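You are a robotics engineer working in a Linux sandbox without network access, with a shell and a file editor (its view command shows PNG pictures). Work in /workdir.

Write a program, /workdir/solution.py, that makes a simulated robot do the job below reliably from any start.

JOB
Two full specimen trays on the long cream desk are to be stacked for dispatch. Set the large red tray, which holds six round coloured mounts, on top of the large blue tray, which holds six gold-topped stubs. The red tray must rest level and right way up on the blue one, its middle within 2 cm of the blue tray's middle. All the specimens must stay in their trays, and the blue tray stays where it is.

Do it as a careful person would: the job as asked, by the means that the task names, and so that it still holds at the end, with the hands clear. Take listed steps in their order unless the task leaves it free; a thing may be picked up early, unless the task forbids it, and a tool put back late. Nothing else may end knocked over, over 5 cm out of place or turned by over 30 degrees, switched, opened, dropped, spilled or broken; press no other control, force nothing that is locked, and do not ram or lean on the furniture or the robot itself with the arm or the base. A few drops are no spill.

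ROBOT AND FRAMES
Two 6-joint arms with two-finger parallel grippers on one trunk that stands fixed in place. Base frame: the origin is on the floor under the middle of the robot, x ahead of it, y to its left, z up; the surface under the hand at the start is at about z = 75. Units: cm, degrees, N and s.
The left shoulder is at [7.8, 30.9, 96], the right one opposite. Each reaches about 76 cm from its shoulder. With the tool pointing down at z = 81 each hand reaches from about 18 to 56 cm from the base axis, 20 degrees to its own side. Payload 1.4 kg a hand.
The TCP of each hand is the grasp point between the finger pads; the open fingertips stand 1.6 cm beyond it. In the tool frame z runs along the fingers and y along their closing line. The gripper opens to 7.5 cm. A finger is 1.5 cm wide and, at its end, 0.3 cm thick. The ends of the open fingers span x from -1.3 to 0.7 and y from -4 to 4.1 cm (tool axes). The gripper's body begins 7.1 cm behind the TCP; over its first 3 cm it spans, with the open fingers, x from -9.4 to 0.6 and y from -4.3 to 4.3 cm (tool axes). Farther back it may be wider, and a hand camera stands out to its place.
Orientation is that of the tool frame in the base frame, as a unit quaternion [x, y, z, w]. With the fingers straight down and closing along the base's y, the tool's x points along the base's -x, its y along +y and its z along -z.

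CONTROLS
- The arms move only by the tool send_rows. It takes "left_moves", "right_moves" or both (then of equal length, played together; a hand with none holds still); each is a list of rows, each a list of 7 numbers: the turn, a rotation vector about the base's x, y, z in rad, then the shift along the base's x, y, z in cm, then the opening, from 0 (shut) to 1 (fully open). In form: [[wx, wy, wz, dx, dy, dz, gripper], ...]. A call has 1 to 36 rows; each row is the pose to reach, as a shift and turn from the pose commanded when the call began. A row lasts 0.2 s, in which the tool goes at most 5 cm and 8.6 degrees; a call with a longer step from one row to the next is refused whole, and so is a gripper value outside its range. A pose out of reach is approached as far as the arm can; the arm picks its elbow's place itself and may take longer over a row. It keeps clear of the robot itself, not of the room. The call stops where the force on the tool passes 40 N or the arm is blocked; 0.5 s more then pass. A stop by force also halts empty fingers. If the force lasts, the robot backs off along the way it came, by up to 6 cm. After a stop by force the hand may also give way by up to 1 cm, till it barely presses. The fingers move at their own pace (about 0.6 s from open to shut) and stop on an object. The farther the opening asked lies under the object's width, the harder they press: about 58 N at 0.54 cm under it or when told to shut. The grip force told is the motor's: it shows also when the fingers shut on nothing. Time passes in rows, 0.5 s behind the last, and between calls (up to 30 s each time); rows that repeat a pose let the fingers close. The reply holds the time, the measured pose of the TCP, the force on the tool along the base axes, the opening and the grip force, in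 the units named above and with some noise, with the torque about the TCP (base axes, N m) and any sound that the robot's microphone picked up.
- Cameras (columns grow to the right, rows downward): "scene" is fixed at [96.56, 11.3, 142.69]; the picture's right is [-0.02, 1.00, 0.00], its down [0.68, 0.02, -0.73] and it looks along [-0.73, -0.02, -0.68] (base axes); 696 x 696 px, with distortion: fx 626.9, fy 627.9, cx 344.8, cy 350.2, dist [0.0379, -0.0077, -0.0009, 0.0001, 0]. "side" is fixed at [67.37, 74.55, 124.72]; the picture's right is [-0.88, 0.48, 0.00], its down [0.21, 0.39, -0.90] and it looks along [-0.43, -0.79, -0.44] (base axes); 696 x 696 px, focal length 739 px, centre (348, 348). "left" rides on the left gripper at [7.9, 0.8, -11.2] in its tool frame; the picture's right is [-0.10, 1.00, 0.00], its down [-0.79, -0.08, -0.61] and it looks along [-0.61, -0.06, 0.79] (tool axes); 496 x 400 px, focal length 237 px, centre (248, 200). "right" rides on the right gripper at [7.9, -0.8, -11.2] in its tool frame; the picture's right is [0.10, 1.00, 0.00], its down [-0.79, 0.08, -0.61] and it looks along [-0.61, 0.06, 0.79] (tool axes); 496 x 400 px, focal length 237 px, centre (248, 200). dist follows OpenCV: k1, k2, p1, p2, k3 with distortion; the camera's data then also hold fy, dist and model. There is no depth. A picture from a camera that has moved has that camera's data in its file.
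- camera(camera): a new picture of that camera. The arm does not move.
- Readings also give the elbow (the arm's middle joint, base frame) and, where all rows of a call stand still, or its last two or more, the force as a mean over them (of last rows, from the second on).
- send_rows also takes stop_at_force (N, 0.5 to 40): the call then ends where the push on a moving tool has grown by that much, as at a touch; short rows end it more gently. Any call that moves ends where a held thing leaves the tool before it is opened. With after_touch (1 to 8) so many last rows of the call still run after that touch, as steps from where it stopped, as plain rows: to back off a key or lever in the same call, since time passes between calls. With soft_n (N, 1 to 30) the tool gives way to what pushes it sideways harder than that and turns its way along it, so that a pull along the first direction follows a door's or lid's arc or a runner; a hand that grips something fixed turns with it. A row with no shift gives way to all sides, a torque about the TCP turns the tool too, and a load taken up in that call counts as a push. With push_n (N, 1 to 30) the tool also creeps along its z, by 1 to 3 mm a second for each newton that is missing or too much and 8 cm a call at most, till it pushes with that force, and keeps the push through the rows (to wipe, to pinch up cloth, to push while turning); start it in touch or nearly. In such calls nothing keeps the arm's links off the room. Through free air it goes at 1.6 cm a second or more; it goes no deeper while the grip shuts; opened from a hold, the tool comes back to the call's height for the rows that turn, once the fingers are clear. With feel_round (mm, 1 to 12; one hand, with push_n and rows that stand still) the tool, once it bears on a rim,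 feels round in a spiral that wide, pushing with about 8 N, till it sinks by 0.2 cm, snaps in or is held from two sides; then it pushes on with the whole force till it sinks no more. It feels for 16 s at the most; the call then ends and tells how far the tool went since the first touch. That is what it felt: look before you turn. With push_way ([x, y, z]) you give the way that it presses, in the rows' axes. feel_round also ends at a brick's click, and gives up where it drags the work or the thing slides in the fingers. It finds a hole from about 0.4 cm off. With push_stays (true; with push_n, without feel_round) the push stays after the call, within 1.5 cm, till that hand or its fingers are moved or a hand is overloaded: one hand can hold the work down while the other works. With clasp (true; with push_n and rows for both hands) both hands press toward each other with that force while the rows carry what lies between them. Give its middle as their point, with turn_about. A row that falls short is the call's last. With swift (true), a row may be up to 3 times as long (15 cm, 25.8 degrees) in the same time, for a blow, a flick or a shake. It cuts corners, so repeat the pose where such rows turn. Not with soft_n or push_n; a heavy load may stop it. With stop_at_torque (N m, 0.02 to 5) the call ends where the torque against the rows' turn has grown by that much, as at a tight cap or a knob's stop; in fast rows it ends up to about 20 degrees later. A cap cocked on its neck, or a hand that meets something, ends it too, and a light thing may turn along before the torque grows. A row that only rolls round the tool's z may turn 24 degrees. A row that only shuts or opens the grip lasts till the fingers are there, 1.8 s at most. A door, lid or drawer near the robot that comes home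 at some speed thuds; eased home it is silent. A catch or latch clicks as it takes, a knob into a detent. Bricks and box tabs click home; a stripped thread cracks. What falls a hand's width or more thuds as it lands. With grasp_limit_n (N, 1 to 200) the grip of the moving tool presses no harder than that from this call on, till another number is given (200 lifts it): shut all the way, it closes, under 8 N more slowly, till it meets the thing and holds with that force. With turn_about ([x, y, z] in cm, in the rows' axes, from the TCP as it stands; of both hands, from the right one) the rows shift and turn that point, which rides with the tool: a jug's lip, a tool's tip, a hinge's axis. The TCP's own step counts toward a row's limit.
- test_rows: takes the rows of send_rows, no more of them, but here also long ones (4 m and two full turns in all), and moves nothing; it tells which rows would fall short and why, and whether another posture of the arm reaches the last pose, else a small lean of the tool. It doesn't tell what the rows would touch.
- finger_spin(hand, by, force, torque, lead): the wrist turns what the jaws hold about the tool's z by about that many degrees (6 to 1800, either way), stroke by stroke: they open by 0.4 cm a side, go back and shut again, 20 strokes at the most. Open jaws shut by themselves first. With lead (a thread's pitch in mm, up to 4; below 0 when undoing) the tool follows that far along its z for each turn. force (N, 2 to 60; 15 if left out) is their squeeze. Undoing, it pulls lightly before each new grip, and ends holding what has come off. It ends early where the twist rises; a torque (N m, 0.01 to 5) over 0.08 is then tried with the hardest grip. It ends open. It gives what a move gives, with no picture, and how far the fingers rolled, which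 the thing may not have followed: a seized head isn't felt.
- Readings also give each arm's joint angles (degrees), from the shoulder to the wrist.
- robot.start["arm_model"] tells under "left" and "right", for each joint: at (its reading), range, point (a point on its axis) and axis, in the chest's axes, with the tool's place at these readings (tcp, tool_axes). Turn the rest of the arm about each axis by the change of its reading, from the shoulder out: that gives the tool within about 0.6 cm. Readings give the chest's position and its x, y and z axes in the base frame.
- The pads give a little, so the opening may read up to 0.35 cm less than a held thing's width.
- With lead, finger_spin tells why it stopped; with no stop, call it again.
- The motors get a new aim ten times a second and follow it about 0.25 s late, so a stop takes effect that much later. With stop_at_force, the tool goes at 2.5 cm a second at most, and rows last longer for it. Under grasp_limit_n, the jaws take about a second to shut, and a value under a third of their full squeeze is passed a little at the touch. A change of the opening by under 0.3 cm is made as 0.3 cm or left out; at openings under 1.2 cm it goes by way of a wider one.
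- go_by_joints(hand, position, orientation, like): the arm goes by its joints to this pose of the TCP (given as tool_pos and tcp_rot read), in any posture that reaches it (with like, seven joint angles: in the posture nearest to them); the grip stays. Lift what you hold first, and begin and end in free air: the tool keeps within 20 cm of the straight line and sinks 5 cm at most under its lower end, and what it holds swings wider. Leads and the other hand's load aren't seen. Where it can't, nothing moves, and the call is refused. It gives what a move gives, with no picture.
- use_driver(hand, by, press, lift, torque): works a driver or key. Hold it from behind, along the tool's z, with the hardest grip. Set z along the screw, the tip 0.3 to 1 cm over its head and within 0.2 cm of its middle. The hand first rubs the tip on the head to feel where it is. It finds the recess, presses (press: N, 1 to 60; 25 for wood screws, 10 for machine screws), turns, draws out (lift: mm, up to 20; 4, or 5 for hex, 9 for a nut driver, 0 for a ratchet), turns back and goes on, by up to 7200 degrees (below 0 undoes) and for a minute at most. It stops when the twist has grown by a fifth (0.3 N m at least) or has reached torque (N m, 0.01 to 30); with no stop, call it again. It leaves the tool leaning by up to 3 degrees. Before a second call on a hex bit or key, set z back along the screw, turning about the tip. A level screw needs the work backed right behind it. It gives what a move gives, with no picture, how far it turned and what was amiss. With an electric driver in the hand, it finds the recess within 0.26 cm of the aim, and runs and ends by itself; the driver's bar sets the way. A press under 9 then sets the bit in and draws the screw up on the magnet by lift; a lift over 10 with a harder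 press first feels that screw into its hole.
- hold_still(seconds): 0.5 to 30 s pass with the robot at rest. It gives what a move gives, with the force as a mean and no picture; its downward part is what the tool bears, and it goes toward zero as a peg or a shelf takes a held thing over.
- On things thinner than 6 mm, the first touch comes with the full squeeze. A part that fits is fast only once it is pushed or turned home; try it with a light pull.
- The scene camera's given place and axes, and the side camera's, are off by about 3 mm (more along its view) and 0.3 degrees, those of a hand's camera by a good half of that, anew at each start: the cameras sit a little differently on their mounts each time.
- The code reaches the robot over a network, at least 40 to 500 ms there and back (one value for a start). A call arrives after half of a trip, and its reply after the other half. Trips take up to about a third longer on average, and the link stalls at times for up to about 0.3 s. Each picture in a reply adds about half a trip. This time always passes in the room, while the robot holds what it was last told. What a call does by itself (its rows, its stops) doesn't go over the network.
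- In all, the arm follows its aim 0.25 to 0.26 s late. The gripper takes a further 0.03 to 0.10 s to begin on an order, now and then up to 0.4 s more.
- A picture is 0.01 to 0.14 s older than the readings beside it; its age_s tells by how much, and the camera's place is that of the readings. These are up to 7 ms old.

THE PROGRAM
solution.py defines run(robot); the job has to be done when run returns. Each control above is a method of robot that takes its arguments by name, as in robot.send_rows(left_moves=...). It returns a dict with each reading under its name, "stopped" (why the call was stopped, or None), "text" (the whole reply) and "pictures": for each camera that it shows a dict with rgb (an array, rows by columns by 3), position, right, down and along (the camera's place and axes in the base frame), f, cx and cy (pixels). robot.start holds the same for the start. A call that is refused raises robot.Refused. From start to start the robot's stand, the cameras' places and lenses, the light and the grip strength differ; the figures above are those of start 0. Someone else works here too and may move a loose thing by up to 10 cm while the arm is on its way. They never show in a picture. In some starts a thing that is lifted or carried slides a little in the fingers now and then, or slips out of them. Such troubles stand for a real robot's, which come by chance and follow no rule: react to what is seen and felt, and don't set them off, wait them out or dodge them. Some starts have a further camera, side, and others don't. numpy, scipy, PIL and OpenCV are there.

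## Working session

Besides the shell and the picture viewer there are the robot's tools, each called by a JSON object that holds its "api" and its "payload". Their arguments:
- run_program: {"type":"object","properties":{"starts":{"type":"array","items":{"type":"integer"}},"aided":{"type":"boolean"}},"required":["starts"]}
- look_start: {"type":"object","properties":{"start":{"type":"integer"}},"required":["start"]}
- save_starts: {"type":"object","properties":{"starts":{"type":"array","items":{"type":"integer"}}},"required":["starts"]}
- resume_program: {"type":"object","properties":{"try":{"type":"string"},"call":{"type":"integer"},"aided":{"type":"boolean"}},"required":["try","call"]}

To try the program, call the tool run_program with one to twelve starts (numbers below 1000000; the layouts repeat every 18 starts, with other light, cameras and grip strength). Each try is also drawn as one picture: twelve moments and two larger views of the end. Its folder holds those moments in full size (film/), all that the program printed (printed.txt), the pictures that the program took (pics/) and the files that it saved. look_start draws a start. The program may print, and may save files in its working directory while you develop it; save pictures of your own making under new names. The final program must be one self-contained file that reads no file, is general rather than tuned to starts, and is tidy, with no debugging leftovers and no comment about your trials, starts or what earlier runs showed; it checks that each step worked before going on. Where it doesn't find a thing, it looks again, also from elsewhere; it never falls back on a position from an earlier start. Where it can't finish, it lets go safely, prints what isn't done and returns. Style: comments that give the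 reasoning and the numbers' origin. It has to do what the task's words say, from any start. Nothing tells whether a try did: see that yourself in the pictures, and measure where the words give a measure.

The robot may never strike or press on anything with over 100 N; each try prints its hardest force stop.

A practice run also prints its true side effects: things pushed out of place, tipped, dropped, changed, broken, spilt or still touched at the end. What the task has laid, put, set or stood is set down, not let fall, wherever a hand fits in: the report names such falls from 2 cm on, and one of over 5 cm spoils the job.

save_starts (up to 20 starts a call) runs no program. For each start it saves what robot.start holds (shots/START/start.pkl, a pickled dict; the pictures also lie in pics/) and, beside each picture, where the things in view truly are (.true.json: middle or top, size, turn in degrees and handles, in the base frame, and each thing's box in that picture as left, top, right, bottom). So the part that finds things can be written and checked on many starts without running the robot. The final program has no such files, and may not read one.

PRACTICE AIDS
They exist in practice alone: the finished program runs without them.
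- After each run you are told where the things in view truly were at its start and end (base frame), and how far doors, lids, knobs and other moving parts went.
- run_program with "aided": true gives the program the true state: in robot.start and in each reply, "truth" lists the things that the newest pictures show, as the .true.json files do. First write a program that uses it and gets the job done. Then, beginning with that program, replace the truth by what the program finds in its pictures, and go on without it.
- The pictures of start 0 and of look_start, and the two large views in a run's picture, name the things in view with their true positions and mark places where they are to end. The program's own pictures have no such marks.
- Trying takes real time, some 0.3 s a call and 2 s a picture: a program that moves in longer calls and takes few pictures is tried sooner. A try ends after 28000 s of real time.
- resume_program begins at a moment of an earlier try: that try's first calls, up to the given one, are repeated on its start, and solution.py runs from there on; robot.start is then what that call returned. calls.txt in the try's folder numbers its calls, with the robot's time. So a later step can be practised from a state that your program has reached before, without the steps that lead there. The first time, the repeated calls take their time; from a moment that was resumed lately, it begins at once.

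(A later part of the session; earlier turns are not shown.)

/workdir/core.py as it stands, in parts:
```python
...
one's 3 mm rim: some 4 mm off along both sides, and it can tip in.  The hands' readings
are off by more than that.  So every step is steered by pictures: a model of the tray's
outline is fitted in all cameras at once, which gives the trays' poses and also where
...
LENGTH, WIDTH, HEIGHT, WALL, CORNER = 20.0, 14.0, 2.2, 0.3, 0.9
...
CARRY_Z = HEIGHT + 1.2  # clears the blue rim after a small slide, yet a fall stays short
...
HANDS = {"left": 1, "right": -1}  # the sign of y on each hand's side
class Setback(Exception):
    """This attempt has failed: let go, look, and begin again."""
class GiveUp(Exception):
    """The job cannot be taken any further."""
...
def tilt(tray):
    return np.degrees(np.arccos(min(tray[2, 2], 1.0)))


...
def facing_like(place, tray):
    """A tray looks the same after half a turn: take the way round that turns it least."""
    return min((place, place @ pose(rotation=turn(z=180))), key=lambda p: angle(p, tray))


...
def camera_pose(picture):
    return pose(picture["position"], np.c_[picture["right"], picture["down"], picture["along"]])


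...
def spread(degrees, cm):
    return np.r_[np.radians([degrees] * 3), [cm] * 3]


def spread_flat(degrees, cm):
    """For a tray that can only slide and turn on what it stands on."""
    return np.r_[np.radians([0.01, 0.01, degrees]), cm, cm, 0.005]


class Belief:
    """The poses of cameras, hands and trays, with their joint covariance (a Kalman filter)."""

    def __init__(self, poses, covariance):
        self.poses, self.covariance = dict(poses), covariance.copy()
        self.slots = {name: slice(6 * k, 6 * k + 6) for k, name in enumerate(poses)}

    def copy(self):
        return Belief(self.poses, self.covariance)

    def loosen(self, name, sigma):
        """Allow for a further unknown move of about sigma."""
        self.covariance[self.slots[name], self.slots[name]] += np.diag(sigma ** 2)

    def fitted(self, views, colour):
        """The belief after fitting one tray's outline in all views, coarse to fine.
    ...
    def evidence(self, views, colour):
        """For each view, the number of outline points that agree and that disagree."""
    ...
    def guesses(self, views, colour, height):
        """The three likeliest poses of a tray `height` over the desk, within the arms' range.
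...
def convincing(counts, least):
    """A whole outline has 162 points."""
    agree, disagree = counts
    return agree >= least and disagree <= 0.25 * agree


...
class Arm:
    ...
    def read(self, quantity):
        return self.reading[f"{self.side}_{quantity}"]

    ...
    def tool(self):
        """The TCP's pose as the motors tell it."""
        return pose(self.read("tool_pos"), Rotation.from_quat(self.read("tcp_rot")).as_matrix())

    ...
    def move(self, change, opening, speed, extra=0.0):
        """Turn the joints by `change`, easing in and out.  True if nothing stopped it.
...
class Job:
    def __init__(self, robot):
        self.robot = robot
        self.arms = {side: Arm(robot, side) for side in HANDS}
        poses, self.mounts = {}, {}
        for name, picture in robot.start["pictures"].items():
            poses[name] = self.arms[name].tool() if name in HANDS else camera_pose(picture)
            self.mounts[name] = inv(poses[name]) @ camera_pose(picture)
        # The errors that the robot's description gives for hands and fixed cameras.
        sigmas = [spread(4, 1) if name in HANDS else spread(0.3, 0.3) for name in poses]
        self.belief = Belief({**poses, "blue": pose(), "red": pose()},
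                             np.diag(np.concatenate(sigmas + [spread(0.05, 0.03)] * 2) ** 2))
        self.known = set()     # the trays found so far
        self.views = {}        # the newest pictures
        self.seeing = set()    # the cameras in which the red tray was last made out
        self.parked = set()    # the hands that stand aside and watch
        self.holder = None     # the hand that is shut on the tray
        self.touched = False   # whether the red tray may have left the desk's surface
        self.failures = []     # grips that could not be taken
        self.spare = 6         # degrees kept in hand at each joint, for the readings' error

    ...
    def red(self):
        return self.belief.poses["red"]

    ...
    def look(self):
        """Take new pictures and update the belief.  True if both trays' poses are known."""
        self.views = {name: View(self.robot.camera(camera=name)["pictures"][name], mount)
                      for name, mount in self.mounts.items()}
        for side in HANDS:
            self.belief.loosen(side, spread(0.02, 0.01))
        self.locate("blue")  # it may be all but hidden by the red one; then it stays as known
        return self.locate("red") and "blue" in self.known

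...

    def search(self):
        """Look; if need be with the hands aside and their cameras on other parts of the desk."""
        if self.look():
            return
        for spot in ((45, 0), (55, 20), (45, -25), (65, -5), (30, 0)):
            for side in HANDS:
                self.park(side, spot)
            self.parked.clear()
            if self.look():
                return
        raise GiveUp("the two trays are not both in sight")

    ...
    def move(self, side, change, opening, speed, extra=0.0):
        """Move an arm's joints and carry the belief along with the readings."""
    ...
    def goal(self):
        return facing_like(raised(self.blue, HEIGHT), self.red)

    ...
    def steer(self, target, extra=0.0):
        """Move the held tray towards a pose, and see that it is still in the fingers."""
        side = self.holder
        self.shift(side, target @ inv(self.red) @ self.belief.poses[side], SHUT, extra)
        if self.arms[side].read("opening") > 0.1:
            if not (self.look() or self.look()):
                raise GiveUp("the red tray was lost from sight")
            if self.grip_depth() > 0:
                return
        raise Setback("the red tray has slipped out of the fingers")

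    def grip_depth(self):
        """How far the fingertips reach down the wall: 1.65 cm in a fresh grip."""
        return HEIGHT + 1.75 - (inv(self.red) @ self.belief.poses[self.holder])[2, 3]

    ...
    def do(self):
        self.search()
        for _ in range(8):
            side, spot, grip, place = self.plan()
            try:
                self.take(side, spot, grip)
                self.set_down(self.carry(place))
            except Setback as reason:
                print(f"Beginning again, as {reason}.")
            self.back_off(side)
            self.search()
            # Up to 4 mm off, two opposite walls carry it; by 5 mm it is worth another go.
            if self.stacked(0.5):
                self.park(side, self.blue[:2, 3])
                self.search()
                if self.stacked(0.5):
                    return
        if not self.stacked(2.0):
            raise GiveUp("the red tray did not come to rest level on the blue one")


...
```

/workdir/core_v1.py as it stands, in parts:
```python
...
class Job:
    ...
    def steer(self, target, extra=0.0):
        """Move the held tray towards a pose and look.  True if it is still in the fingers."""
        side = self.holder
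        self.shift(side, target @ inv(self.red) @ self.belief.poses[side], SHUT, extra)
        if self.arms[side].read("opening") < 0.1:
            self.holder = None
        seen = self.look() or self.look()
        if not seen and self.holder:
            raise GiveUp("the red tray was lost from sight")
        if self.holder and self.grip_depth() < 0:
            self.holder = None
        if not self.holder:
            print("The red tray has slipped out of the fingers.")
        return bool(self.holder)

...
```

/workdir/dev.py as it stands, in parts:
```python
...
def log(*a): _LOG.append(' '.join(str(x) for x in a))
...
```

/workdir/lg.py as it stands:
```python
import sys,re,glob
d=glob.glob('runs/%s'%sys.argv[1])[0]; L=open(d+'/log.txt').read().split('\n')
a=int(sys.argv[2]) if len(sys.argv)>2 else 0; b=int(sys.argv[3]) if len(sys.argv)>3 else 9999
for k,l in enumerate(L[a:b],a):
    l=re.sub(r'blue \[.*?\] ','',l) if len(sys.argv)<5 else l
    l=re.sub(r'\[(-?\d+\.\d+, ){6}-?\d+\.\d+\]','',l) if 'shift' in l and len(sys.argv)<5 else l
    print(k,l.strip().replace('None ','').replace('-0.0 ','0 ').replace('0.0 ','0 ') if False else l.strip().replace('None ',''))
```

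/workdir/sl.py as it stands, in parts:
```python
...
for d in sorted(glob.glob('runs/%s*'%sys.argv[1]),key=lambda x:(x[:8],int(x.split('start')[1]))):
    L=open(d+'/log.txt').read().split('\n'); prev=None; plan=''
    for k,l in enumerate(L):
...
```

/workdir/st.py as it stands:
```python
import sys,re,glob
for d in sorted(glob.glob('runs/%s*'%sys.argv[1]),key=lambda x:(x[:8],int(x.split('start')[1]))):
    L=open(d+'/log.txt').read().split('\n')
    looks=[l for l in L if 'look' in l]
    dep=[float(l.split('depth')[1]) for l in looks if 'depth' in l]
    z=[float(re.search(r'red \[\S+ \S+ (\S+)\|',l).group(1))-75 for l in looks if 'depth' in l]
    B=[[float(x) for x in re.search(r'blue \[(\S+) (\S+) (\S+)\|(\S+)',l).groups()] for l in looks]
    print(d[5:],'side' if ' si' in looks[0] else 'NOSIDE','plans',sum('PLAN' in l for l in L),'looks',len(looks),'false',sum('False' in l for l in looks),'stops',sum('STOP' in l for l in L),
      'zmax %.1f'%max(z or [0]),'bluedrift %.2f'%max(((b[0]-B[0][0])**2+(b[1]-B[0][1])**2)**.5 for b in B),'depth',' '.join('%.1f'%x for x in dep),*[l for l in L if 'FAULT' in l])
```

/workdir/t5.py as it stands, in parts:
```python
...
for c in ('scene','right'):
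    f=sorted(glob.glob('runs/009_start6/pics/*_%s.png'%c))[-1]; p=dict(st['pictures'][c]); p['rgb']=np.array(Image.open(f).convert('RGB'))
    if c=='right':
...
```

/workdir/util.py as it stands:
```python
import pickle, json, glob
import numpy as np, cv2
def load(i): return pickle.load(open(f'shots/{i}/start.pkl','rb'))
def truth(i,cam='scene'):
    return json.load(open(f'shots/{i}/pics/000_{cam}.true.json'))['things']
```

{"api": "run_program", "payload": {"starts": [0,1,2,3,4,9], "aided": true}}

```text
start 0: the program ran to its end; ended at 1 s after 4 calls; force stops 0; side effects: none; picture: runs/010_start0/film.png
truly, at the start (base frame, cm): spare tray middle [58.0, 5.7, 76.1], turned -135.0 degrees; spare tray middle [34.6, -17.7, 76.1], turned -135.0 degrees; silicon specimen stub middle [32.9, -23.0, 76.0], turned -135.0 degrees; pollen specimen stub middle [29.3, -19.4, 75.9], turned -135.0 degrees; silicon specimen stub middle [36.4, -19.4, 76.0], turned -135.0 degrees; pollen specimen stub middle [32.9, -15.9, 75.9], turned -135.0 degrees; silicon specimen stub middle [40.0, -15.9, 76.0], turned -135.0 degrees; pollen specimen stub middle [36.4, -12.4, 75.9], turned -135.0 degrees; magnetised broken bolt middle [42.1, -37.1, 76.4], turned -135.0 degrees; magnetised worn gear middle [47.4, -33.2, 75.7], turned -115.0 degrees; three-well stub holder middle [55.2, -26.9, 75.8], turned -135.0 degrees; polished steel mount middle [47.4, -43.1, 75.9], turned -135.0 degrees; paint brush middle [38.8, -47.5, 75.4], turned -131.0 degrees; impact test piece middle [53.0, -38.9, 75.5], turned -120.0 degrees; lab beaker middle [26.2, -55.9, 79.7], turned -135.0 degrees; polished brass mount middle [56.2, 0.4, 76.3], turned -135.0 degrees
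truly, at the end (base frame, cm): spare tray middle [58.0, 5.7, 76.1], turned -135.0 degrees; spare tray middle [34.6, -17.7, 76.1], turned -135.0 degrees; silicon specimen stub middle [32.9, -23.0, 76.0], turned -135.0 degrees; pollen specimen stub middle [29.3, -19.4, 75.9], turned -135.0 degrees; silicon specimen stub middle [36.4, -19.4, 76.0], turned -135.0 degrees; pollen specimen stub middle [32.9, -15.9, 75.9], turned -135.0 degrees; silicon specimen stub middle [40.0, -15.9, 76.0], turned -135.0 degrees; pollen specimen stub middle [36.4, -12.4, 75.9], turned -135.0 degrees; magnetised broken bolt middle [42.1, -37.1, 76.4], turned -135.0 degrees; magnetised worn gear middle [47.4, -33.2, 75.7], turned -115.0 degrees; three-well stub holder middle [55.2, -26.9, 75.8], turned -135.0 degrees; polished steel mount middle [47.4, -43.1, 75.9], turned -135.0 degrees; paint brush middle [38.8, -47.5, 75.4], turned -131.0 degrees; impact test piece middle [53.0, -38.9, 75.5], turned -120.0 degrees; lab beaker middle [26.2, -55.9, 79.7], turned -135.0 degrees; polished brass mount middle [56.2, 0.4, 76.3], turned -135.0 degrees
Not done: the trays are not stacked, as no hand reaches the red tray.

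start 1: the program ran to its end; ended at 104 s after 156 calls; force stops 0; side effects: none; picture: runs/010_start1/film.png
truly, at the start (base frame, cm): spare tray middle [58.0, 12.7, 76.1], turned -135.0 degrees; spare tray middle [34.6, -10.6, 76.1], turned -135.0 degrees; silicon specimen stub middle [32.9, -15.9, 76.0], turned -135.0 degrees; silicon specimen stub middle [36.4, -12.4, 76.0], turned -135.0 degrees; pollen specimen stub middle [29.3, -12.4, 75.9], turned -135.0 degrees; pollen specimen stub middle [32.9, -8.8, 75.9], turned -135.0 degrees; silicon specimen stub middle [40.0, -8.8, 76.0], turned -135.0 degrees; pollen specimen stub middle [36.4, -5.3, 75.9], turned -135.0 degrees; magnetised broken bolt middle [42.1, -30.1, 76.4], turned -135.0 degrees; magnetised worn gear middle [47.4, -26.2, 75.7], turned -115.0 degrees; three-well stub holder middle [55.2, -19.8, 75.8], turned -135.0 degrees; polished steel mount middle [52.7, 11.0, 76.3], turned -135.0 degrees; polished steel mount middle [47.4, -36.1, 75.9], turned -135.0 degrees; polished brass mount middle [56.2, 14.5, 76.3], turned -135.0 degrees; impact test piece middle [53.0, -31.8, 75.5], turned -120.0 degrees; paint brush middle [38.8, -40.4, 75.4], turned -131.0 degrees
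truly, at the end (base frame, cm): spare tray middle [34.5, -10.7, 78.3], turned -135.0 degrees; spare tray middle [34.6, -10.6, 76.1], turned -135.0 degrees; polished brass mount middle [32.7, -16.0, 78.5], turned -136.0 degrees; magnetised broken bolt middle [42.1, -30.1, 76.4], turned -135.0 degrees; polished steel mount middle [29.2, -12.5, 78.5], turned -135.0 degrees; polished steel mount middle [36.3, -12.5, 78.5], turned -135.0 degrees; paint brush middle [38.8, -40.4, 75.4], turned -131.0 degrees; polished brass mount middle [32.8, -9.0, 78.5], turned -135.0 degrees; magnetised worn gear middle [47.4, -26.2, 75.7], turned -115.0 degrees; polished steel mount middle [47.4, -36.1, 75.9], turned -135.0 degrees; polished copper mount middle [39.8, -9.0, 78.5], turned -136.0 degrees; lab beaker middle [26.2, -48.8, 79.7], turned -135.0 degrees; polished steel mount middle [36.3, -5.5, 78.5], turned -135.0 degrees; impact test piece middle [53.0, -31.8, 75.5], turned -120.0 degrees; ethanol bottle cap middle [36.1, -57.3, 87.2], turned -135.0 degrees; three-well stub holder middle [55.2, -19.8, 75.8], turned -135.0 degrees
Beginning again, as the red tray has been moved.
Done: the red tray rests on the blue one, 0.15 cm off its middle and level to 0.2 degrees.

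start 2: the program ran to its end; ended at 217 s after 274 calls; force stops 0; side effects: none; picture: runs/010_start2/film.png
truly, at the start (base frame, cm): spare tray middle [54.4, 16.3, 76.1], turned -135.0 degrees; spare tray middle [31.1, -7.1, 76.1], turned -135.0 degrees; silicon specimen stub middle [32.9, -8.8, 76.0], turned -135.0 degrees; silicon specimen stub middle [36.4, -5.3, 76.0], turned -135.0 degrees; silicon specimen stub middle [29.3, -12.4, 76.0], turned -135.0 degrees; pollen specimen stub middle [29.3, -5.3, 75.9], turned -135.0 degrees; pollen specimen stub middle [32.9, -1.8, 75.9], turned -135.0 degrees; pollen specimen stub middle [25.8, -8.8, 75.9], turned -135.0 degrees; magnetised worn gear middle [43.8, -22.6, 75.7], turned -115.0 degrees; magnetised broken bolt middle [38.5, -26.5, 76.4], turned -135.0 degrees; three-well stub holder middle [51.6, -16.3, 75.8], turned -135.0 degrees; impact test piece middle [49.5, -28.3, 75.5], turned -120.0 degrees; polished steel mount middle [49.1, 14.5, 76.3], turned -135.0 degrees; polished steel mount middle [43.8, -32.5, 75.9], turned -135.0 degrees; polished brass mount middle [52.7, 18.0, 76.3], turned -135.0 degrees; paint brush middle [35.2, -36.9, 75.4], turned -131.0 degrees
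truly, at the end (base frame, cm): spare tray middle [31.1, -7.2, 78.3], turned -135.0 degrees; spare tray middle [31.1, -7.1, 76.1], turned -135.0 degrees; polished brass mount middle [28.4, -11.3, 78.5], turned -138.0 degrees; magnetised broken bolt middle [38.5, -26.5, 76.4], turned -135.0 degrees; silicon specimen stub middle [29.3, -12.4, 76.0], turned -135.0 degrees; paint brush middle [35.2, -36.9, 75.4], turned -131.0 degrees; polished steel mount middle [25.2, -7.9, 78.5], turned -136.0 degrees; polished steel mount middle [32.3, -8.3, 78.5], turned -140.0 degrees; pollen specimen stub middle [25.8, -8.8, 75.9], turned -135.0 degrees; lab beaker middle [22.6, -45.3, 79.7], turned -135.0 degrees; silicon specimen stub middle [32.9, -8.8, 76.0], turned -135.0 degrees; magnetised worn gear middle [43.8, -22.6, 75.7], turned -115.0 degrees; polished steel mount middle [43.8, -32.5, 75.9], turned -135.0 degrees; polished brass mount middle [28.8, -4.5, 78.5], turned -134.0 degrees; polished copper mount middle [36.0, -4.9, 78.5], turned -138.0 degrees; pollen specimen stub middle [29.3, -5.3, 75.9], turned -135.0 degrees
Beginning again, as the red tray has been moved.
The red tray has slid in the fingers; setting it down for a new grip.
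Beginning again, as the hand's camera does not show the red tray.
Beginning again, as the red tray has slipped out of the fingers.
Beginning again, as the fingers did not get astride the wall.
Beginning again, as the red tray has slipped out of the fingers.
Done: the red tray rests on the blue one, 0.12 cm off its middle and level to 0.2 degrees.

start 3: the program ran to its end; ended at 119 s after 113 calls; force stops 0; side effects: none; picture: runs/010_start3/film.png
truly, at the start (base frame, cm): spare tray middle [58.0, 5.7, 76.1], turned -135.0 degrees; spare tray middle [34.6, -17.7, 76.1], turned -135.0 degrees; pollen specimen stub middle [32.9, -15.9, 75.9], turned -135.0 degrees; pollen specimen stub middle [29.3, -19.4, 75.9], turned -135.0 degrees; pollen specimen stub middle [36.4, -12.4, 75.9], turned -135.0 degrees; silicon specimen stub middle [36.4, -19.4, 76.0], turned -135.0 degrees; silicon specimen stub middle [32.9, -23.0, 76.0], turned -135.0 degrees; silicon specimen stub middle [40.0, -15.9, 76.0], turned -135.0 degrees; polished steel mount middle [52.7, 3.9, 76.3], turned -135.0 degrees; polished brass mount middle [56.2, 7.4, 76.3], turned -135.0 degrees; magnetised broken bolt middle [42.1, -37.1, 76.4], turned -135.0 degrees; polished brass mount middle [56.2, 0.4, 76.3], turned -135.0 degrees; magnetised worn gear middle [47.4, -33.2, 75.7], turned -115.0 degrees; polished steel mount middle [59.8, 11.0, 76.3], turned -135.0 degrees; polished steel mount middle [59.8, 3.9, 76.3], turned -135.0 degrees; three-well stub holder middle [55.2, -26.9, 75.8], turned -135.0 degrees
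truly, at the end (base frame, cm): spare tray middle [34.7, -17.8, 78.3], turned -135.0 degrees; spare tray middle [34.6, -17.7, 76.1], turned -135.0 degrees; polished brass mount middle [33.0, -23.1, 78.5], turned -135.0 degrees; magnetised broken bolt middle [42.1, -37.1, 76.4], turned -135.0 degrees; polished steel mount middle [29.4, -19.6, 78.5], turned -135.0 degrees; polished steel mount middle [36.5, -19.5, 78.5], turned -135.0 degrees; paint brush middle [38.8, -47.5, 75.4], turned -131.0 degrees; polished brass mount middle [32.9, -16.0, 78.5], turned -135.0 degrees; magnetised worn gear middle [47.4, -33.2, 75.7], turned -115.0 degrees; polished copper mount middle [40.0, -15.9, 78.5], turned -135.0 degrees; polished steel mount middle [47.4, -43.1, 75.9], turned -135.0 degrees; lab beaker middle [26.2, -55.9, 79.7], turned -135.0 degrees; polished steel mount middle [36.4, -12.4, 78.5], turned -135.0 degrees; impact test piece middle [53.0, -38.9, 75.5], turned -120.0 degrees; ethanol bottle cap middle [36.1, -64.3, 87.2], turned -135.0 degrees; three-well stub holder middle [55.2, -26.9, 75.8], turned -135.0 degrees
Done: the red tray rests on the blue one, 0.13 cm off its middle and level to 0.3 degrees.

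start 4: the program ran to its end; ended at 138 s after 141 calls; force stops 0; side effects: none; picture: runs/010_start4/film.png
truly, at the start (base frame, cm): spare tray middle [58.0, 12.7, 76.1], turned -135.0 degrees; spare tray middle [34.6, -10.6, 76.1], turned -135.0 degrees; pollen specimen stub middle [32.9, -8.8, 75.9], turned -135.0 degrees; pollen specimen stub middle [29.3, -12.4, 75.9], turned -135.0 degrees; silicon specimen stub middle [36.4, -12.4, 76.0], turned -135.0 degrees; silicon specimen stub middle [32.9, -15.9, 76.0], turned -135.0 degrees; pollen specimen stub middle [36.4, -5.3, 75.9], turned -135.0 degrees; silicon specimen stub middle [40.0, -8.8, 76.0], turned -135.0 degrees; polished steel mount middle [52.7, 11.0, 76.3], turned -135.0 degrees; polished brass mount middle [56.2, 14.5, 76.3], turned -135.0 degrees; polished brass mount middle [56.2, 7.4, 76.3], turned -135.0 degrees; magnetised broken bolt middle [42.1, -30.1, 76.4], turned -135.0 degrees; magnetised worn gear middle [47.4, -26.2, 75.7], turned -115.0 degrees; polished steel mount middle [59.8, 18.0, 76.3], turned -135.0 degrees; polished steel mount middle [59.8, 11.0, 76.3], turned -135.0 degrees; three-well stub holder middle [55.2, -19.8, 75.8], turned -135.0 degrees
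truly, at the end (base frame, cm): spare tray middle [34.7, -11.0, 78.3], turned -135.0 degrees; spare tray middle [34.7, -10.6, 76.1], turned -135.0 degrees; polished brass mount middle [32.8, -16.1, 78.5], turned -135.0 degrees; magnetised broken bolt middle [42.1, -30.1, 76.4], turned -135.0 degrees; polished steel mount middle [29.2, -12.6, 78.5], turned -135.0 degrees; polished steel mount middle [36.2, -12.5, 78.5], turned -136.0 degrees; paint brush middle [38.8, -40.4, 75.4], turned -131.0 degrees; polished brass mount middle [32.8, -9.0, 78.5], turned -135.0 degrees; magnetised worn gear middle [47.4, -26.2, 75.7], turned -115.0 degrees; polished steel mount middle [47.4, -36.1, 75.9], turned -135.0 degrees; lab beaker middle [26.2, -48.8, 79.7], turned -135.0 degrees; polished copper mount middle [39.8, -9.0, 78.5], turned -136.0 degrees; polished steel mount middle [36.3, -5.5, 78.5], turned -135.0 degrees; impact test piece middle [53.0, -31.8, 75.5], turned -120.0 degrees; ethanol bottle cap middle [36.1, -57.3, 87.2], turned -135.0 degrees; three-well stub holder middle [55.2, -19.8, 75.8], turned -135.0 degrees
Done: the red tray rests on the blue one, 0.36 cm off its middle and level to 0.3 degrees.

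start 9: the program ran to its end; ended at 160 s after 156 calls; force stops 0; side effects: none; picture: runs/010_start9/film.png
truly, at the start (base frame, cm): spare tray middle [58.0, 5.7, 76.1], turned -135.0 degrees; spare tray middle [34.7, -17.7, 76.1], turned -135.0 degrees; polished steel mount middle [52.7, 3.9, 76.3], turned -135.0 degrees; pollen specimen stub middle [32.9, -15.9, 75.9], turned -135.0 degrees; pollen specimen stub middle [29.3, -19.4, 75.9], turned -135.0 degrees; pollen specimen stub middle [36.4, -12.4, 75.9], turned -135.0 degrees; polished brass mount middle [56.2, 7.4, 76.3], turned -135.0 degrees; silicon specimen stub middle [36.4, -19.4, 76.0], turned -135.0 degrees; silicon specimen stub middle [32.9, -23.0, 76.0], turned -135.0 degrees; silicon specimen stub middle [40.0, -15.9, 76.0], turned -135.0 degrees; polished steel mount middle [59.7, 11.0, 76.3], turned -135.0 degrees; polished brass mount middle [56.2, 0.4, 76.3], turned -135.0 degrees; polished steel mount middle [59.7, 3.9, 76.3], turned -135.0 degrees; polished copper mount middle [63.3, 7.4, 76.3], turned -135.0 degrees; magnetised broken bolt middle [42.1, -37.1, 76.4], turned -135.0 degrees; magnetised worn gear middle [47.4, -33.2, 75.7], turned -115.0 degrees
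truly, at the end (base frame, cm): spare tray middle [34.6, -17.7, 78.3], turned -135.0 degrees; spare tray middle [34.7, -17.7, 76.1], turned -135.0 degrees; polished brass mount middle [32.6, -22.8, 78.5], turned -136.0 degrees; magnetised broken bolt middle [42.1, -37.1, 76.4], turned -135.0 degrees; polished steel mount middle [29.2, -19.4, 78.5], turned -135.0 degrees; polished steel mount middle [36.2, -19.3, 78.5], turned -135.0 degrees; paint brush middle [38.8, -47.5, 75.4], turned -131.0 degrees; polished brass mount middle [32.7, -15.8, 78.5], turned -135.0 degrees; magnetised worn gear middle [47.4, -33.2, 75.7], turned -115.0 degrees; polished steel mount middle [47.4, -43.1, 75.9], turned -135.0 degrees; polished copper mount middle [39.7, -15.8, 78.5], turned -136.0 degrees; lab beaker middle [26.2, -55.9, 79.7], turned -135.0 degrees; polished steel mount middle [36.1, -12.2, 78.5], turned -134.0 degrees; impact test piece middle [53.0, -38.9, 75.5], turned -120.0 degrees; ethanol bottle cap middle [36.1, -64.3, 87.2], turned -135.0 degrees; pen middle [6.7, -42.8, 75.5], turned -55.0 degrees
Beginning again, as the red tray has slipped out of the fingers.
Done: the red tray rests on the blue one, 0.03 cm off its middle and level to 0.3 degrees.
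```

```bash
cd /workdir && python3 st.py '010_start[1-9]' | cut -c1-250; python3 lg.py 010_start2 | grep -n "PLAN" | cut -c1-120; python3 lg.py 010_start2 24 100 | cut -c1-165 | grep -v " shift" 
```

```text
010_start1 side plans 3 looks 29 false 0 stops 0 zmax 3.8 bluedrift 0.21 depth 1.8 1.8 1.8 1.8 1.8 1.6 1.7 1.7 1.7 1.6 1.6 1.6 1.6 FAULT ('put', -7, -2, 12)
010_start2 NOSIDE plans 8 looks 63 false 0 stops 2 zmax 3.8 bluedrift 0.75 depth 1.4 1.4 1.5 1.5 1.5 1.6 1.4 1.3 0.5 0.6 0.7 1.5 1.5 1.5 1.5 1.1 1.1 1.1 FAULT ('put', 6, -1, -15, 'noside')
010_start3 side plans 1 looks 22 false 0 stops 0 zmax 3.9 bluedrift 0.10 depth 1.9 1.9 1.9 1.9 1.8 1.7 1.7 1.7 1.7 1.7 1.8 1.7 1.8 1.7 FAULT ('force', 'left', (2, -4))
010_start4 side plans 2 looks 27 false 0 stops 0 zmax 3.6 bluedrift 0.14 depth 1.4 1.4 1.5 1.6 1.6 1.4 1.5 1.6 1.6 1.6 1.6 1.6 1.6 FAULT ('force', 'left', (1, 0), 'stage')
010_start9 side plans 2 looks 29 false 0 stops 0 zmax 3.8 bluedrift 0.18 depth 1.6 1.5 1.5 1.6 1.5 1.5 1.5 1.5 1.6 1.6 1.6 1.6 1.6 1.6 1.6 FAULT ('drop', 0.7, 0.7, 0)
3:2 PLAN left (1, 0) [-0.59 6.85 2.30|180.0 20.0 180.0] [30.53 -7.27 77.21|45.4 0.0 0.0]
27:26 PLAN left (1, 0) [-0.59 6.85 2.30|180.0 20.0 180.0] [30.47 -7.33 77.20|45.2 0.0 -0.0]
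33:32 PLAN left (1, 0) [-0.59 6.85 2.30|180.0 20.0 180.0] [30.49 -7.35 77.20|45.2 0.0 -0.0]
58:57 PLAN left (1, 0) [-0.59 6.85 2.30|180.0 20.0 180.0] [30.45 -7.37 77.19|45.2 0.0 -0.0]
63:62 PLAN left (3, 0) [-0.59 -6.85 2.30|180.0 20.0 -180.0] [30.37 -7.16 77.19|45.0 0.0 -0.0]
89:88 PLAN left (3, 0) [-0.59 -6.85 2.30|180.0 20.0 -180.0] [30.26 -6.88 77.19|44.6 0.0 -0.0]
102:101 PLAN left (1, -2) [1.41 6.85 2.30|180.0 20.0 180.0] [30.25 -6.85 77.19|44.5 0.0 -0.0]
118:117 PLAN left (1, -2) [1.41 6.85 2.30|180.0 20.0 180.0] [30.20 -6.71 77.19|44.4 -0.0 -0.0]
25 travel left [27.12 21.83 98.85|174.0 -5.4 -127.0] [-9.1, 10.6, 0.0, 108.8, 84.4, 40.9, -23.5]
26 PLAN left (1, 0) [-0.59 6.85 2.30|180.0 20.0 180.0] [30.47 -7.33 77.20|45.2 0.0 -0.0]
27 travel left [35.29 22.71 91.42|-165.5 -10.9 -166.1] [2.6, 22.1, 0.0, 96.9, 67.3, 73.6, 17.4]
28 travel left [48.47 20.89 87.26|-135.0 19.6 179.5] [13.8, 34.6, 0.0, 83.0, 52.3, 106.9, 57.4]
29 look True red [53.18 16.49 74.98|30.1 0.0 -0.1] rel [32.91 0.67 -2.20|-15.1 0.0 -0.0] sc59/13 ri35/13 le146/0 | sc141/2 ri137/0 le0/0
31 look True red [52.90 16.34 74.99|29.9 0.0 -0.1] rel [32.60 0.76 -2.20|-15.3 -0.0 -0.1] sc60/16 ri34/13 le154/0 | sc142/3 ri138/0 le0/0
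32 PLAN left (1, 0) [-0.59 6.85 2.30|180.0 20.0 180.0] [30.49 -7.35 77.20|45.2 0.0 -0.0]
33 travel left [49.04 22.05 87.69|-149.9 20.3 -179.6] [11.8, 32.2, 0.0, 86.2, 45.9, 103.1, 40.0]
34 look True red [52.86 16.32 74.99|29.9 -0.0 -0.1] rel [32.56 0.77 -2.19|-15.3 -0.1 -0.1] sc59/16 ri34/13 le145/0 | sc143/3 ri137/0 le0/0
36 look True red [52.86 16.32 74.99|29.8 -0.1 -0.1] rel [32.56 0.77 -2.19|-15.4 -0.1 -0.1] sc60/16 ri35/13 le78/0 | sc148/3 ri134/0 le0/0
38 look True red [52.85 16.31 75.00|29.8 -0.1 -0.2] rel [32.55 0.77 -2.18|-15.4 -0.1 -0.1] sc40/16 ri34/13 le75/0 | sc146/4 ri132/0 le0/0
40 look True red [52.88 16.33 75.00|29.8 -0.1 -0.2] rel [32.59 0.77 -2.18|-15.4 -0.2 -0.2] sc37/17 ri35/13 le71/0 | sc141/5 ri129/0 le0/0
42 look True red [52.87 16.32 75.00|29.7 -0.1 -0.2] rel [32.58 0.76 -2.18|-15.6 -0.2 -0.2] sc36/18 ri34/12 le62/0 | sc145/3 ri132/0 le0/0
44 look True red [58.04 19.83 77.52|29.2 1.2 1.5] rel [38.71 -0.43 0.35|-16.0 1.1 1.5] sc68/1 ri35/0 le29/18 | sc141/5 ri137/0 le0/0 depth 1.58
46 look True red [58.01 19.89 78.23|29.4 0.1 -0.3] rel [38.74 -0.36 1.06|-15.8 0.0 -0.3] sc73/0 ri44/0 le34/17 | sc142/5 ri131/0 le0/0 depth 1.40
48 look True red [52.91 14.22 78.79|32.5 -0.1 -0.6] rel [31.12 -0.73 1.62|-12.8 -0.1 -0.6] sc90/0 ri63/0 le4/60 | sc146/6 ri137/0 le0/0 depth 1.33
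50 look True red [47.68 8.35 77.94|35.7 -1.3 -0.1] rel [23.28 -1.15 0.76|-9.5 -1.3 -0.1] sc81/1 ri72/0 le0/49 | sc115/4 ri127/0 le0/0 depth 0.51
52 look True red [47.28 8.40 75.68|35.3 -0.4 0.9] rel [23.05 -0.84 -1.50|-9.9 -0.5 0.9] sc54/1 ri115/1 le0/47 | sc116/11 ri113/0 le0/0 depth 0.63
54 look True red [47.82 8.22 75.00|35.7 0.4 -0.2] rel [23.30 -1.34 -2.18|-9.5 0.3 -0.2] sc97/1 ri127/7 le0/47 | sc116/14 ri123/0 le0/0 depth 0.73
56 look True red [47.83 8.21 74.94|35.7 0.3 -0.3] rel [23.30 -1.35 -2.24|-9.5 0.2 -0.3] sc118/0 ri129/0 le0/56 | sc116/15 ri124/0 le0/0
57 PLAN left (1, 0) [-0.59 6.85 2.30|180.0 20.0 180.0] [30.45 -7.37 77.19|45.2 0.0 -0.0]
58 travel left [43.46 13.20 87.23|-143.9 19.9 -179.0] [25.8, 28.6, 0.0, 92.5, 48.4, 107.0, 60.2]
59 look True red [47.79 8.35 74.92|35.5 0.3 -0.5] rel [23.28 -1.33 -2.26|-9.5 0.3 -0.4] sc126/0 ri128/1 le84/31 | sc122/18 ri123/0 le0/0
61 look True red [47.80 8.37 74.91|35.6 0.4 -0.4] rel [23.31 -1.33 -2.27|-9.4 0.4 -0.4] sc125/0 ri130/0 le83/29 | sc128/20 ri124/0 le0/0
62 PLAN left (3, 0) [-0.59 -6.85 2.30|180.0 20.0 -180.0] [30.37 -7.16 77.19|45.0 0.0 -0.0]
63 travel left [49.47 7.37 91.11|-144.2 19.6 -179.2] [28.9, 48.8, 0.0, 50.1, 71.9, 107.4, 63.2]
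64 travel left [51.31 2.37 87.03|-144.2 19.7 -179.2] [32.8, 71.4, 0.0, 16.1, 84.3, 107.9, 67.1]
65 look True red [47.74 8.50 74.91|35.4 0.2 -0.3] rel [23.28 -1.29 -2.27|-9.3 0.2 -0.2] sc87/1 ri126/0 le81/1 | sc35/10 ri117/0 le0/0
67 look True red [47.75 8.51 74.93|35.5 0.3 -0.6] rel [23.28 -1.30 -2.25|-9.2 0.3 -0.6] sc76/0 ri129/0 le68/9 | sc33/3 ri118/0 le0/0
69 look True red [47.74 8.53 74.93|35.5 0.4 -0.7] rel [23.27 -1.32 -2.25|-9.2 0.4 -0.6] sc65/0 ri107/0 le63/3 | sc48/10 ri113/0 le0/0
71 look True red [47.74 8.54 74.93|35.4 0.3 -0.7] rel [23.28 -1.32 -2.25|-9.3 0.3 -0.6] sc68/0 ri111/1 le74/0 | sc52/7 ri117/0 le0/0
73 look True red [47.74 8.58 74.84|35.7 0.8 -0.6] rel [23.31 -1.28 -2.34|-8.9 0.8 -0.6] sc69/0 ri106/0 le65/0 | sc31/2 ri116/0 le0/0
75 look True red [47.76 8.56 74.92|35.5 0.4 -0.8] rel [23.29 -1.32 -2.25|-9.2 0.4 -0.7] sc71/0 ri106/0 le71/0 | sc50/5 ri117/0 le0/0
77 look True red [47.75 8.54 74.91|35.3 0.4 -0.5] rel [23.28 -1.31 -2.27|-9.3 0.4 -0.5] sc69/1 ri86/0 le76/0 | sc52/4 ri118/0 le0/0
79 look True red [47.77 8.56 74.90|35.5 0.5 -0.5] rel [23.30 -1.31 -2.28|-9.2 0.5 -0.5] sc70/1 ri84/0 le73/0 | sc50/7 ri117/0 le0/0
81 look True red [47.75 8.56 74.88|35.5 0.5 -0.4] rel [23.30 -1.30 -2.30|-9.2 0.5 -0.4] sc73/0 ri88/0 le72/0 | sc50/6 ri120/0 le0/0
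83 look True red [47.65 8.43 76.79|35.7 0.4 -0.3] rel [23.14 -1.33 -0.39|-9.0 0.4 -0.3] sc66/1 ri40/0 le52/1 | sc50/2 ri116/0 le0/0 depth 1.49
84 STOP time_s: 126.5 / left_tool_pos: [51.23, 1.98, 82.47] / left_tcp_rot: [-0.288, 0.943, 0.063, 0.154] / left_contact_force: [0.0, -0.2, 0.1] / left_moment: [0.01
87 look True red [48.91 7.56 74.91|33.6 0.3 -0.4] rel [23.43 -2.79 -2.27|-10.9 0.3 -0.4] sc86/0 ri133/0 le98/0 | sc29/14 ri124/0 le0/0
88 PLAN left (3, 0) [-0.59 -6.85 2.30|180.0 20.0 -180.0] [30.26 -6.88 77.19|44.6 0.0 -0.0]
89 travel left [51.55 1.79 87.22|-145.9 20.0 -178.1] [33.1, 70.4, 0.0, 17.7, 82.0, 107.6, 65.2]
90 look True red [48.89 7.57 74.90|33.6 0.4 -0.4] rel [23.42 -2.77 -2.28|-10.8 0.4 -0.4] sc87/0 ri132/0 le83/0 | sc41/1 ri121/0 le0/0
92 look True red [48.90 7.56 74.93|33.6 0.3 -0.5] rel [23.41 -2.80 -2.25|-11.0 0.3 -0.5] sc76/0 ri122/1 le82/0 | sc33/2 ri122/0 le0/0
94 look True red [48.90 7.57 74.92|33.6 0.3 -0.3] rel [23.40 -2.81 -2.27|-11.0 0.3 -0.3] sc64/0 ri106/5 le74/0 | sc32/5 ri116/0 le0/0
96 look True red [48.90 7.61 74.90|33.5 0.3 -0.2] rel [23.43 -2.78 -2.29|-11.1 0.3 -0.2] sc70/0 ri98/3 le77/0 | sc51/4 ri120/0 le0/0
98 look True red [48.91 7.59 74.95|33.5 0.2 -0.4] rel [23.42 -2.79 -2.23|-11.1 0.2 -0.4] sc71/0 ri105/3 le75/0 | sc37/4 ri118/0 le0/0
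```

```bash
cd /workdir && python3 lg.py 010_start4 | tail -18 | cut -c1-175; ls runs/010_start2/pics | head -12; cat runs/010_start2/pics/*_left.json | head -c 500; echo; head -14 runs/010_start2/calls.txt
```

```text
42 look True red [46.65 2.09 78.41|44.8 0.0 0.6] rel [18.06 0.49 1.20|-0.1 0.1 0.6] sc92/1 ri128/1 le46/1 si118/1 | sc120/1 ri109/0 le0/0 si32/0 depth 1.58
43 shift left [-4.17 -4.35 -0.08|-0.4 -0.4 0.0] miss [-0.07 0.15 0.02|0.4 -0.1 0.1] [3.7, -3.8, -4.6] 0.23  t 100.5
44 look True red [42.39 -2.09 78.30|45.0 -0.2 0.8] rel [12.10 0.53 1.10|0.1 -0.2 0.8] sc88/0 ri129/1 le42/0 si112/1 | sc105/2 ri102/0 le0/0 si0/0 depth 1.63
45 shift left [-4.11 -4.42 0.00|-0.7 -0.4 -0.0] miss [0.18 -0.05 0.19|-0.0 -0.3 0.1] [-2.9, 4.2, -2.0] 0.23  t 105.5
46 look True red [38.46 -6.55 78.56|45.1 -0.4 0.0] rel [6.17 0.16 1.36|0.3 -0.4 0.0] sc80/0 ri100/0 le49/0 si102/0 | sc89/4 ri72/0 le0/0 si29/2 depth 1.59
47 shift left [-4.23 -4.42 -0.17|-0.3 0.3 -0.3] miss [0.24 0.00 0.03|0.1 -0.3 -0.2] [-2.0, 4.7, -2.5] 0.23  t 110.2
48 look True red [34.48 -10.98 78.34|44.9 -0.5 0.2] rel [0.28 -0.18 1.15|0.1 -0.5 0.2] sc77/0 ri93/2 le40/0 si106/0 | sc67/0 ri40/4 le15/6 si64/11 depth 1.59
49 shift left [-0.32 -0.04 -0.62|-0.5 0.2 -0.1] miss [-0.02 -0.07 0.04|0.2 -0.2 0.3] [0.4, -0.8, -0.8] 0.23  t 114.3
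50 look True red [34.10 -11.10 77.75|45.1 -0.3 0.3] rel [-0.09 0.00 0.56|0.2 -0.2 0.3] sc79/0 ri108/1 le43/0 si84/1 | sc72/0 ri36/0 le0/8 si59/3 depth 1.61
51 shift left [0.07 0.09 -0.79|-0.4 -0.0 -0.2] miss [0.01 -0.04 0.15|0.0 0.0 0.0] [1.4, -2.7, 1.2] 0.23  t 118.4
52 look True red [34.06 -11.15 77.17|44.8 0.2 0.1] rel [-0.15 -0.01 -0.02|-0.1 0.2 0.1] sc122/0 ri118/0 le54/0 si122/0 | sc77/0 ri35/0 le0/0 si55/0 depth 1.63
53 shift left [0.00 0.00 5.00|0.0 0.0 0.0] miss [0.21 -0.35 0.60|-1.1 -0.6 -0.0] [-0.3, -0.4, -1.9] 2.44  t 125.5
54 look True red [34.27 -11.40 77.16|44.7 0.2 -0.0] rel [-0.17 -0.34 -0.03|-0.1 0.2 -0.1] sc86/0 ri125/0 le90/0 si114/0 | sc62/0 ri34/0 le18/0 si54/1
55 travel left [31.00 5.31 88.64|-154.1 -7.1 172.8] [36.9, 33.1, 0.0, 85.3, 71.2, 87.1, 62.1]
56 travel left [30.42 14.71 93.95|-175.9 -25.1 -159.7] [14.2, 25.9, 0.0, 92.8, 78.9, 62.9, 18.6]
57 travel left [29.85 21.45 98.64|172.8 -5.4 -124.8] [-8.0, 17.5, 0.0, 101.9, 85.8, 38.9, -24.6]
58 look True red [34.25 -11.41 77.15|44.8 0.2 -0.2] rel [-0.17 -0.32 -0.04|-0.2 0.2 -0.2] sc86/0 ri126/0 le135/0 si123/0 | sc71/0 ri33/0 le58/1 si59/0
59 
000_left.json
000_left.png
000_right.json
000_right.png
000_scene.json
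000_scene.png
000_side.json
000_side.png
001_scene.json
001_scene.png
002_right.json
002_right.png
{"position": [25.0, 22.2, 107.64], "right": [0.0976, 0.9952, -0.0032], "down": [0.7918, -0.0757, 0.6061], "along": [0.6029, -0.0617, -0.7954], "f": 237.0, "cx": 248.0, "cy": 200.0, "age_s": 0.075}{"position": [25.01, 22.21, 107.64], "right": [0.0971, 0.9953, -0.0032], "down": [0.7918, -0.0753, 0.6061], "along": [0.603, -0.0614, -0.7954], "f": 237.0, "cx": 248.0, "cy": 200.0, "age_s": 0.1}{"position": [39.84, 13.3, 94.98], "right": [-0.6379, 0.7693, 0.0335], "down": [0.4331, 0.3225, 0.8418], "alo
1 0.1 s camera
2 0.4 s camera
3 0.6 s camera
4 3.6 s send_rows
5 6.5 s send_rows
6 6.7 s camera
7 6.9 s camera
8 7.1 s camera
9 9.3 s send_rows
10 9.5 s camera
11 9.7 s camera
12 9.9 s camera
13 11.8 s send_rows
14 11.9 s camera
```

```bash
cd /workdir && cp core.py core_v2.py && python3 - <<'E'
s=open('core.py').read()
a=s.index('        self.locate("blue")  #'); b=s.index("    def search(self):")
s=s[:a]+'''        seen = self.locate("red")
        self.locate("blue")  # it may be all but hidden by the red one; then it stays as known
        return seen and "blue" in self.known

    def locate(self, colour):
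        """Fit a tray where it is expected; unless that fits cleanly, try its rivals too.

        A tray pushed along its length still agrees along both sides, so a passable fit is
        not enough.  A rival has to be better by 15 points, the length of 6 cm of edge.
        """
        best = 0
        for trial in self.trials(colour):
            fit = trial.fitted(self.views, colour)
            counts = fit.evidence(self.views, colour)
            # Other things of the same colour can mislead a camera; the rest do without it.
            trusted = {name: view for name, view in self.views.items() if counts[name][1] <= 10 + 0.3 * counts[name][0]}
            if 0 < len(trusted) < len(self.views):
                fit = trial.fitted(trusted, colour)
                counts = fit.evidence(self.views, colour)
            agree, disagree = sum(counts.values())
            if trusted and convincing(sum(counts[name] for name in trusted), 60) and agree - disagree > best + 15:
                best, found = agree - disagree, (fit, counts)
                if disagree <= 4 + 0.03 * agree:
                    break
        if best:
            self.belief, counts = found
            self.known.add(colour)
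            if colour == "red":
                self.seeing = {name for name in counts if convincing(counts[name], 30)}
        return best > 0

    def trials(self, colour):
        """Beliefs to start a fit from, the likeliest first."""
        free = colour == "red" and self.touched
        if colour in self.known:
            trial = self.belief.copy()
            trial.loosen(colour, spread(3, 1) if free else spread_flat(2, 0.5))
            yield trial
            if colour == "red":  # or it is the hands that have been lost track of
                for side, arm in self.arms.items():
                    trial.poses[side] = arm.tool()
                    trial.loosen(side, HAND_ERROR)
                yield trial
        for height in (0, HEIGHT, CARRY_Z) if free else (0,):
            for guess in self.belief.guesses(self.views, colour, height):
                trial = self.belief.copy()
                trial.poses[colour] = facing_like(guess, self.belief.poses[colour])
                trial.loosen(colour, spread(10, 3) if free else spread_flat(10, 3))
                yield trial

'''+s[b:]
s=s.replace('''class Belief:''','''# The errors that the robot's description gives for a hand's reading and a fixed camera.
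HAND_ERROR, CAMERA_ERROR = spread(4, 1), spread(0.3, 0.3)


class Belief:''')
s=s.replace('''        # The errors that the robot's description gives for hands and fixed cameras.
        sigmas = [spread(4, 1) if name in HANDS else spread(0.3, 0.3) for name in poses]''','''        sigmas = [HAND_ERROR if name in HANDS else CAMERA_ERROR for name in poses]''')
s=s.replace('''        if self.arms[side].read("opening") > 0.1:
            if not (self.look() or self.look()):
                raise GiveUp("the red tray was lost from sight")
            if self.grip_depth() > 0:
                return
        raise Setback("the red tray has slipped out of the fingers")
''','''        if self.arms[side].read("opening") < 0.1:
            raise Setback("the red tray has slipped out of the fingers")
        if not (self.look() or self.look()):
            raise GiveUp("the red tray was lost from sight")
''')
s=s.replace("        for _ in range(8):\n            side, spot","        for _ in range(12):\n            side, spot")
open('core.py','w').write(s)
E
cat > replay.py <<'E'
import sys,glob,json,time,importlib,os
os.environ['OMP_NUM_THREADS']=os.environ['OPENBLAS_NUM_THREADS']='1'
from util import *
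from PIL import Image
import numpy as np
def replay(d,mod='core',verbose=False,drop=()):
    C=importlib.import_module(mod); C.cv2.setNumThreads(1)
    def pic(f):
        p=json.load(open(f[:-4]+'.json')); p['rgb']=np.array(Image.open(f).convert('RGB')); return p
    L=[l for l in open(d+'/log.txt') if 'look' in l]
    names=[n for n in ('scene','right','left','side') if (n!='side' or ' si' in L[0]) and n not in drop]
    F={n:sorted(glob.glob(d+'/pics/*_%s.png'%n)) for n in names}
    st=dict(load(0)); j0=C.Job(type('R',(),{'start':st}))
    def reading(P):
        r=dict(st)
        for s in C.HANDS:
            T=C.camera_pose(P[s])@C.inv(j0.mounts[s]); r[s+'_tool_pos']=T[:3,3]; r[s+'_tcp_rot']=C.Rotation.from_matrix(T[:3,:3]).as_quat()
        r['pictures']=P; return r
    P0={n:pic(F[n][0]) for n in names}
    class R:
        start=reading(P0)
        def camera(s,camera): return s.now
    rb=R(); j=C.Job(rb); bad=0; worst=0; tm=0; fails=0; nt=0
    for k,l in enumerate(L):
        P={n:{**P0[n],**pic(F[n][k+1])} for n in names}; rb.now=reading(P)
        j.holder='left' if 'depth' in l else None; j.touched|=bool(j.holder)
        for s,a in j.arms.items():
            if np.abs(np.array(a.read('tool_pos'))-rb.now[s+'_tool_pos']).max()>.06:
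                def mv(*x,a=a): a.reading=rb.now; return True
                a.move=mv; j.move(s,None,None,None)
        t=time.time(); ok=j.look(); tm+=time.time()-t; fails+=not ok
        ev=j.belief.evidence(j.views,'red'); w=max(v[1] for v in ev.values()); worst=max(worst,w); bad+=w>12
        if verbose: print(k,ok,j.red[:3,3].round(2),(C.inv(j.goal())@j.red)[:3,3].round(2),*['%s%d/%d'%(n[:2],*v) for n,v in ev.items()],'|',*['%s%d/%d'%(n[:2],*v) for n,v in j.belief.evidence(j.views,'blue').items()])
    return '%s looks %d fails %d bad %d worst %d t/look %.1f final %s tilt %.1f'%(d[5:],len(L),fails,bad,worst,tm/len(L),(j.red-j.blue)[:3,3].round(2),C.tilt(j.red))
def one(a): return replay(*a)
if __name__=='__main__':
    ds=sorted(glob.glob('runs/'+sys.argv[1])); mod=sys.argv[2]; drop=tuple(sys.argv[3:])
    if len(ds)==1: print(replay(ds[0],mod,True,drop))
    else:
        from multiprocessing import Pool
        for r in Pool(os.cpu_count()).imap(one,[(d,mod,False,drop) for d in ds]): print(r,flush=True)
E
nproc; python3 replay.py 010_start2 core | sed -n '11,32p;$p'; grep -h shift runs/00[89]*/log.txt runs/010*/log.txt | grep -oP '\] \K0\.\d+(?= \[)' | sort | uniq -c | tr '\n' ' '
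```

```text
2
10 True [59.03 19.69 75.04] [39.3  -1.22 -2.15] sc81/0 ri83/0 le50/0 | sc145/4 ri132/0 le0/0
11 True [58.75 19.72 74.98] [39.12 -0.99 -2.2 ] sc103/0 ri83/1 le146/1 | sc144/5 ri136/0 le0/0
12 True [58.75 19.72 74.99] [39.12 -0.99 -2.2 ] sc102/0 ri83/1 le154/0 | sc142/6 ri139/0 le0/0
13 True [58.76 19.73 74.98] [39.13 -0.99 -2.21] sc102/0 ri83/1 le146/0 | sc139/5 ri137/0 le0/0
14 True [58.76 19.73 74.98] [39.12 -1.   -2.2 ] sc102/0 ri84/1 le78/0 | sc140/5 ri134/0 le0/0
15 True [58.76 19.73 74.98] [39.12 -1.   -2.21] sc83/0 ri83/0 le75/0 | sc144/5 ri132/0 le0/0
16 True [58.75 19.72 74.98] [39.12 -1.   -2.2 ] sc81/0 ri83/1 le71/0 | sc141/6 ri129/0 le0/0
17 True [58.76 19.72 74.98] [39.12 -1.01 -2.2 ] sc78/1 ri82/0 le62/0 | sc144/5 ri131/0 le0/0
18 True [58.09 19.87 77.55] [38.76 -0.44  0.37] sc69/1 ri37/0 le45/2 | sc140/5 ri137/0 le0/0
19 True [58.02 19.93 78.22] [38.75 -0.33  1.04] sc72/0 ri43/0 le50/0 | sc141/6 ri131/0 le0/0
20 True [52.93 14.24 78.81] [31.13 -0.74  1.63] sc89/0 ri63/0 le57/2 | sc146/6 ri137/0 le0/0
21 True [47.69  8.4  77.96] [23.29 -1.16  0.78] sc81/1 ri72/0 le47/1 | sc114/5 ri127/0 le0/0
22 True [47.31  8.47 75.69] [23.08 -0.84 -1.49] sc55/1 ri114/1 le54/1 | sc116/12 ri114/0 le0/0
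23 True [47.82  8.28 75.01] [23.3  -1.34 -2.17] sc97/1 ri127/7 le52/1 | sc116/14 ri123/0 le0/0
24 True [47.83  8.27 74.95] [23.31 -1.35 -2.23] sc119/0 ri130/0 le70/0 | sc116/15 ri124/0 le0/0
25 True [47.82  8.27 74.94] [23.3  -1.33 -2.24] sc126/0 ri127/1 le104/0 | sc123/17 ri123/0 le0/0
26 True [47.81  8.27 74.93] [23.31 -1.32 -2.26] sc126/0 ri127/0 le106/0 | sc128/20 ri124/0 le0/0
27 True [47.78  8.32 74.92] [23.3  -1.28 -2.26] sc88/1 ri130/0 le80/0 | sc37/9 ri117/0 le0/0
28 True [47.84  8.34 74.99] [23.31 -1.29 -2.2 ] sc75/0 ri127/0 le77/0 | sc34/0 ri118/0 le0/0
29 True [47.81  8.33 74.96] [23.29 -1.31 -2.23] sc65/0 ri108/0 le72/0 | sc48/3 ri112/0 le0/0
30 True [47.8   8.34 74.95] [23.3  -1.29 -2.23] sc67/0 ri109/1 le75/0 | sc52/5 ri117/0 le0/0
31 True [47.79  8.38 74.88] [23.33 -1.25 -2.31] sc69/0 ri104/0 le64/0 | sc30/2 ri116/0 le0/0
010_start2 looks 63 fails 0 bad 1 worst 13 t/look 0.2 final [ 0.02 -0.11  2.21] tilt 0.2
     10 0.0       2 0.19      28 0.22      64 0.23      84 0.24      55 0.25      18 0.26 
```

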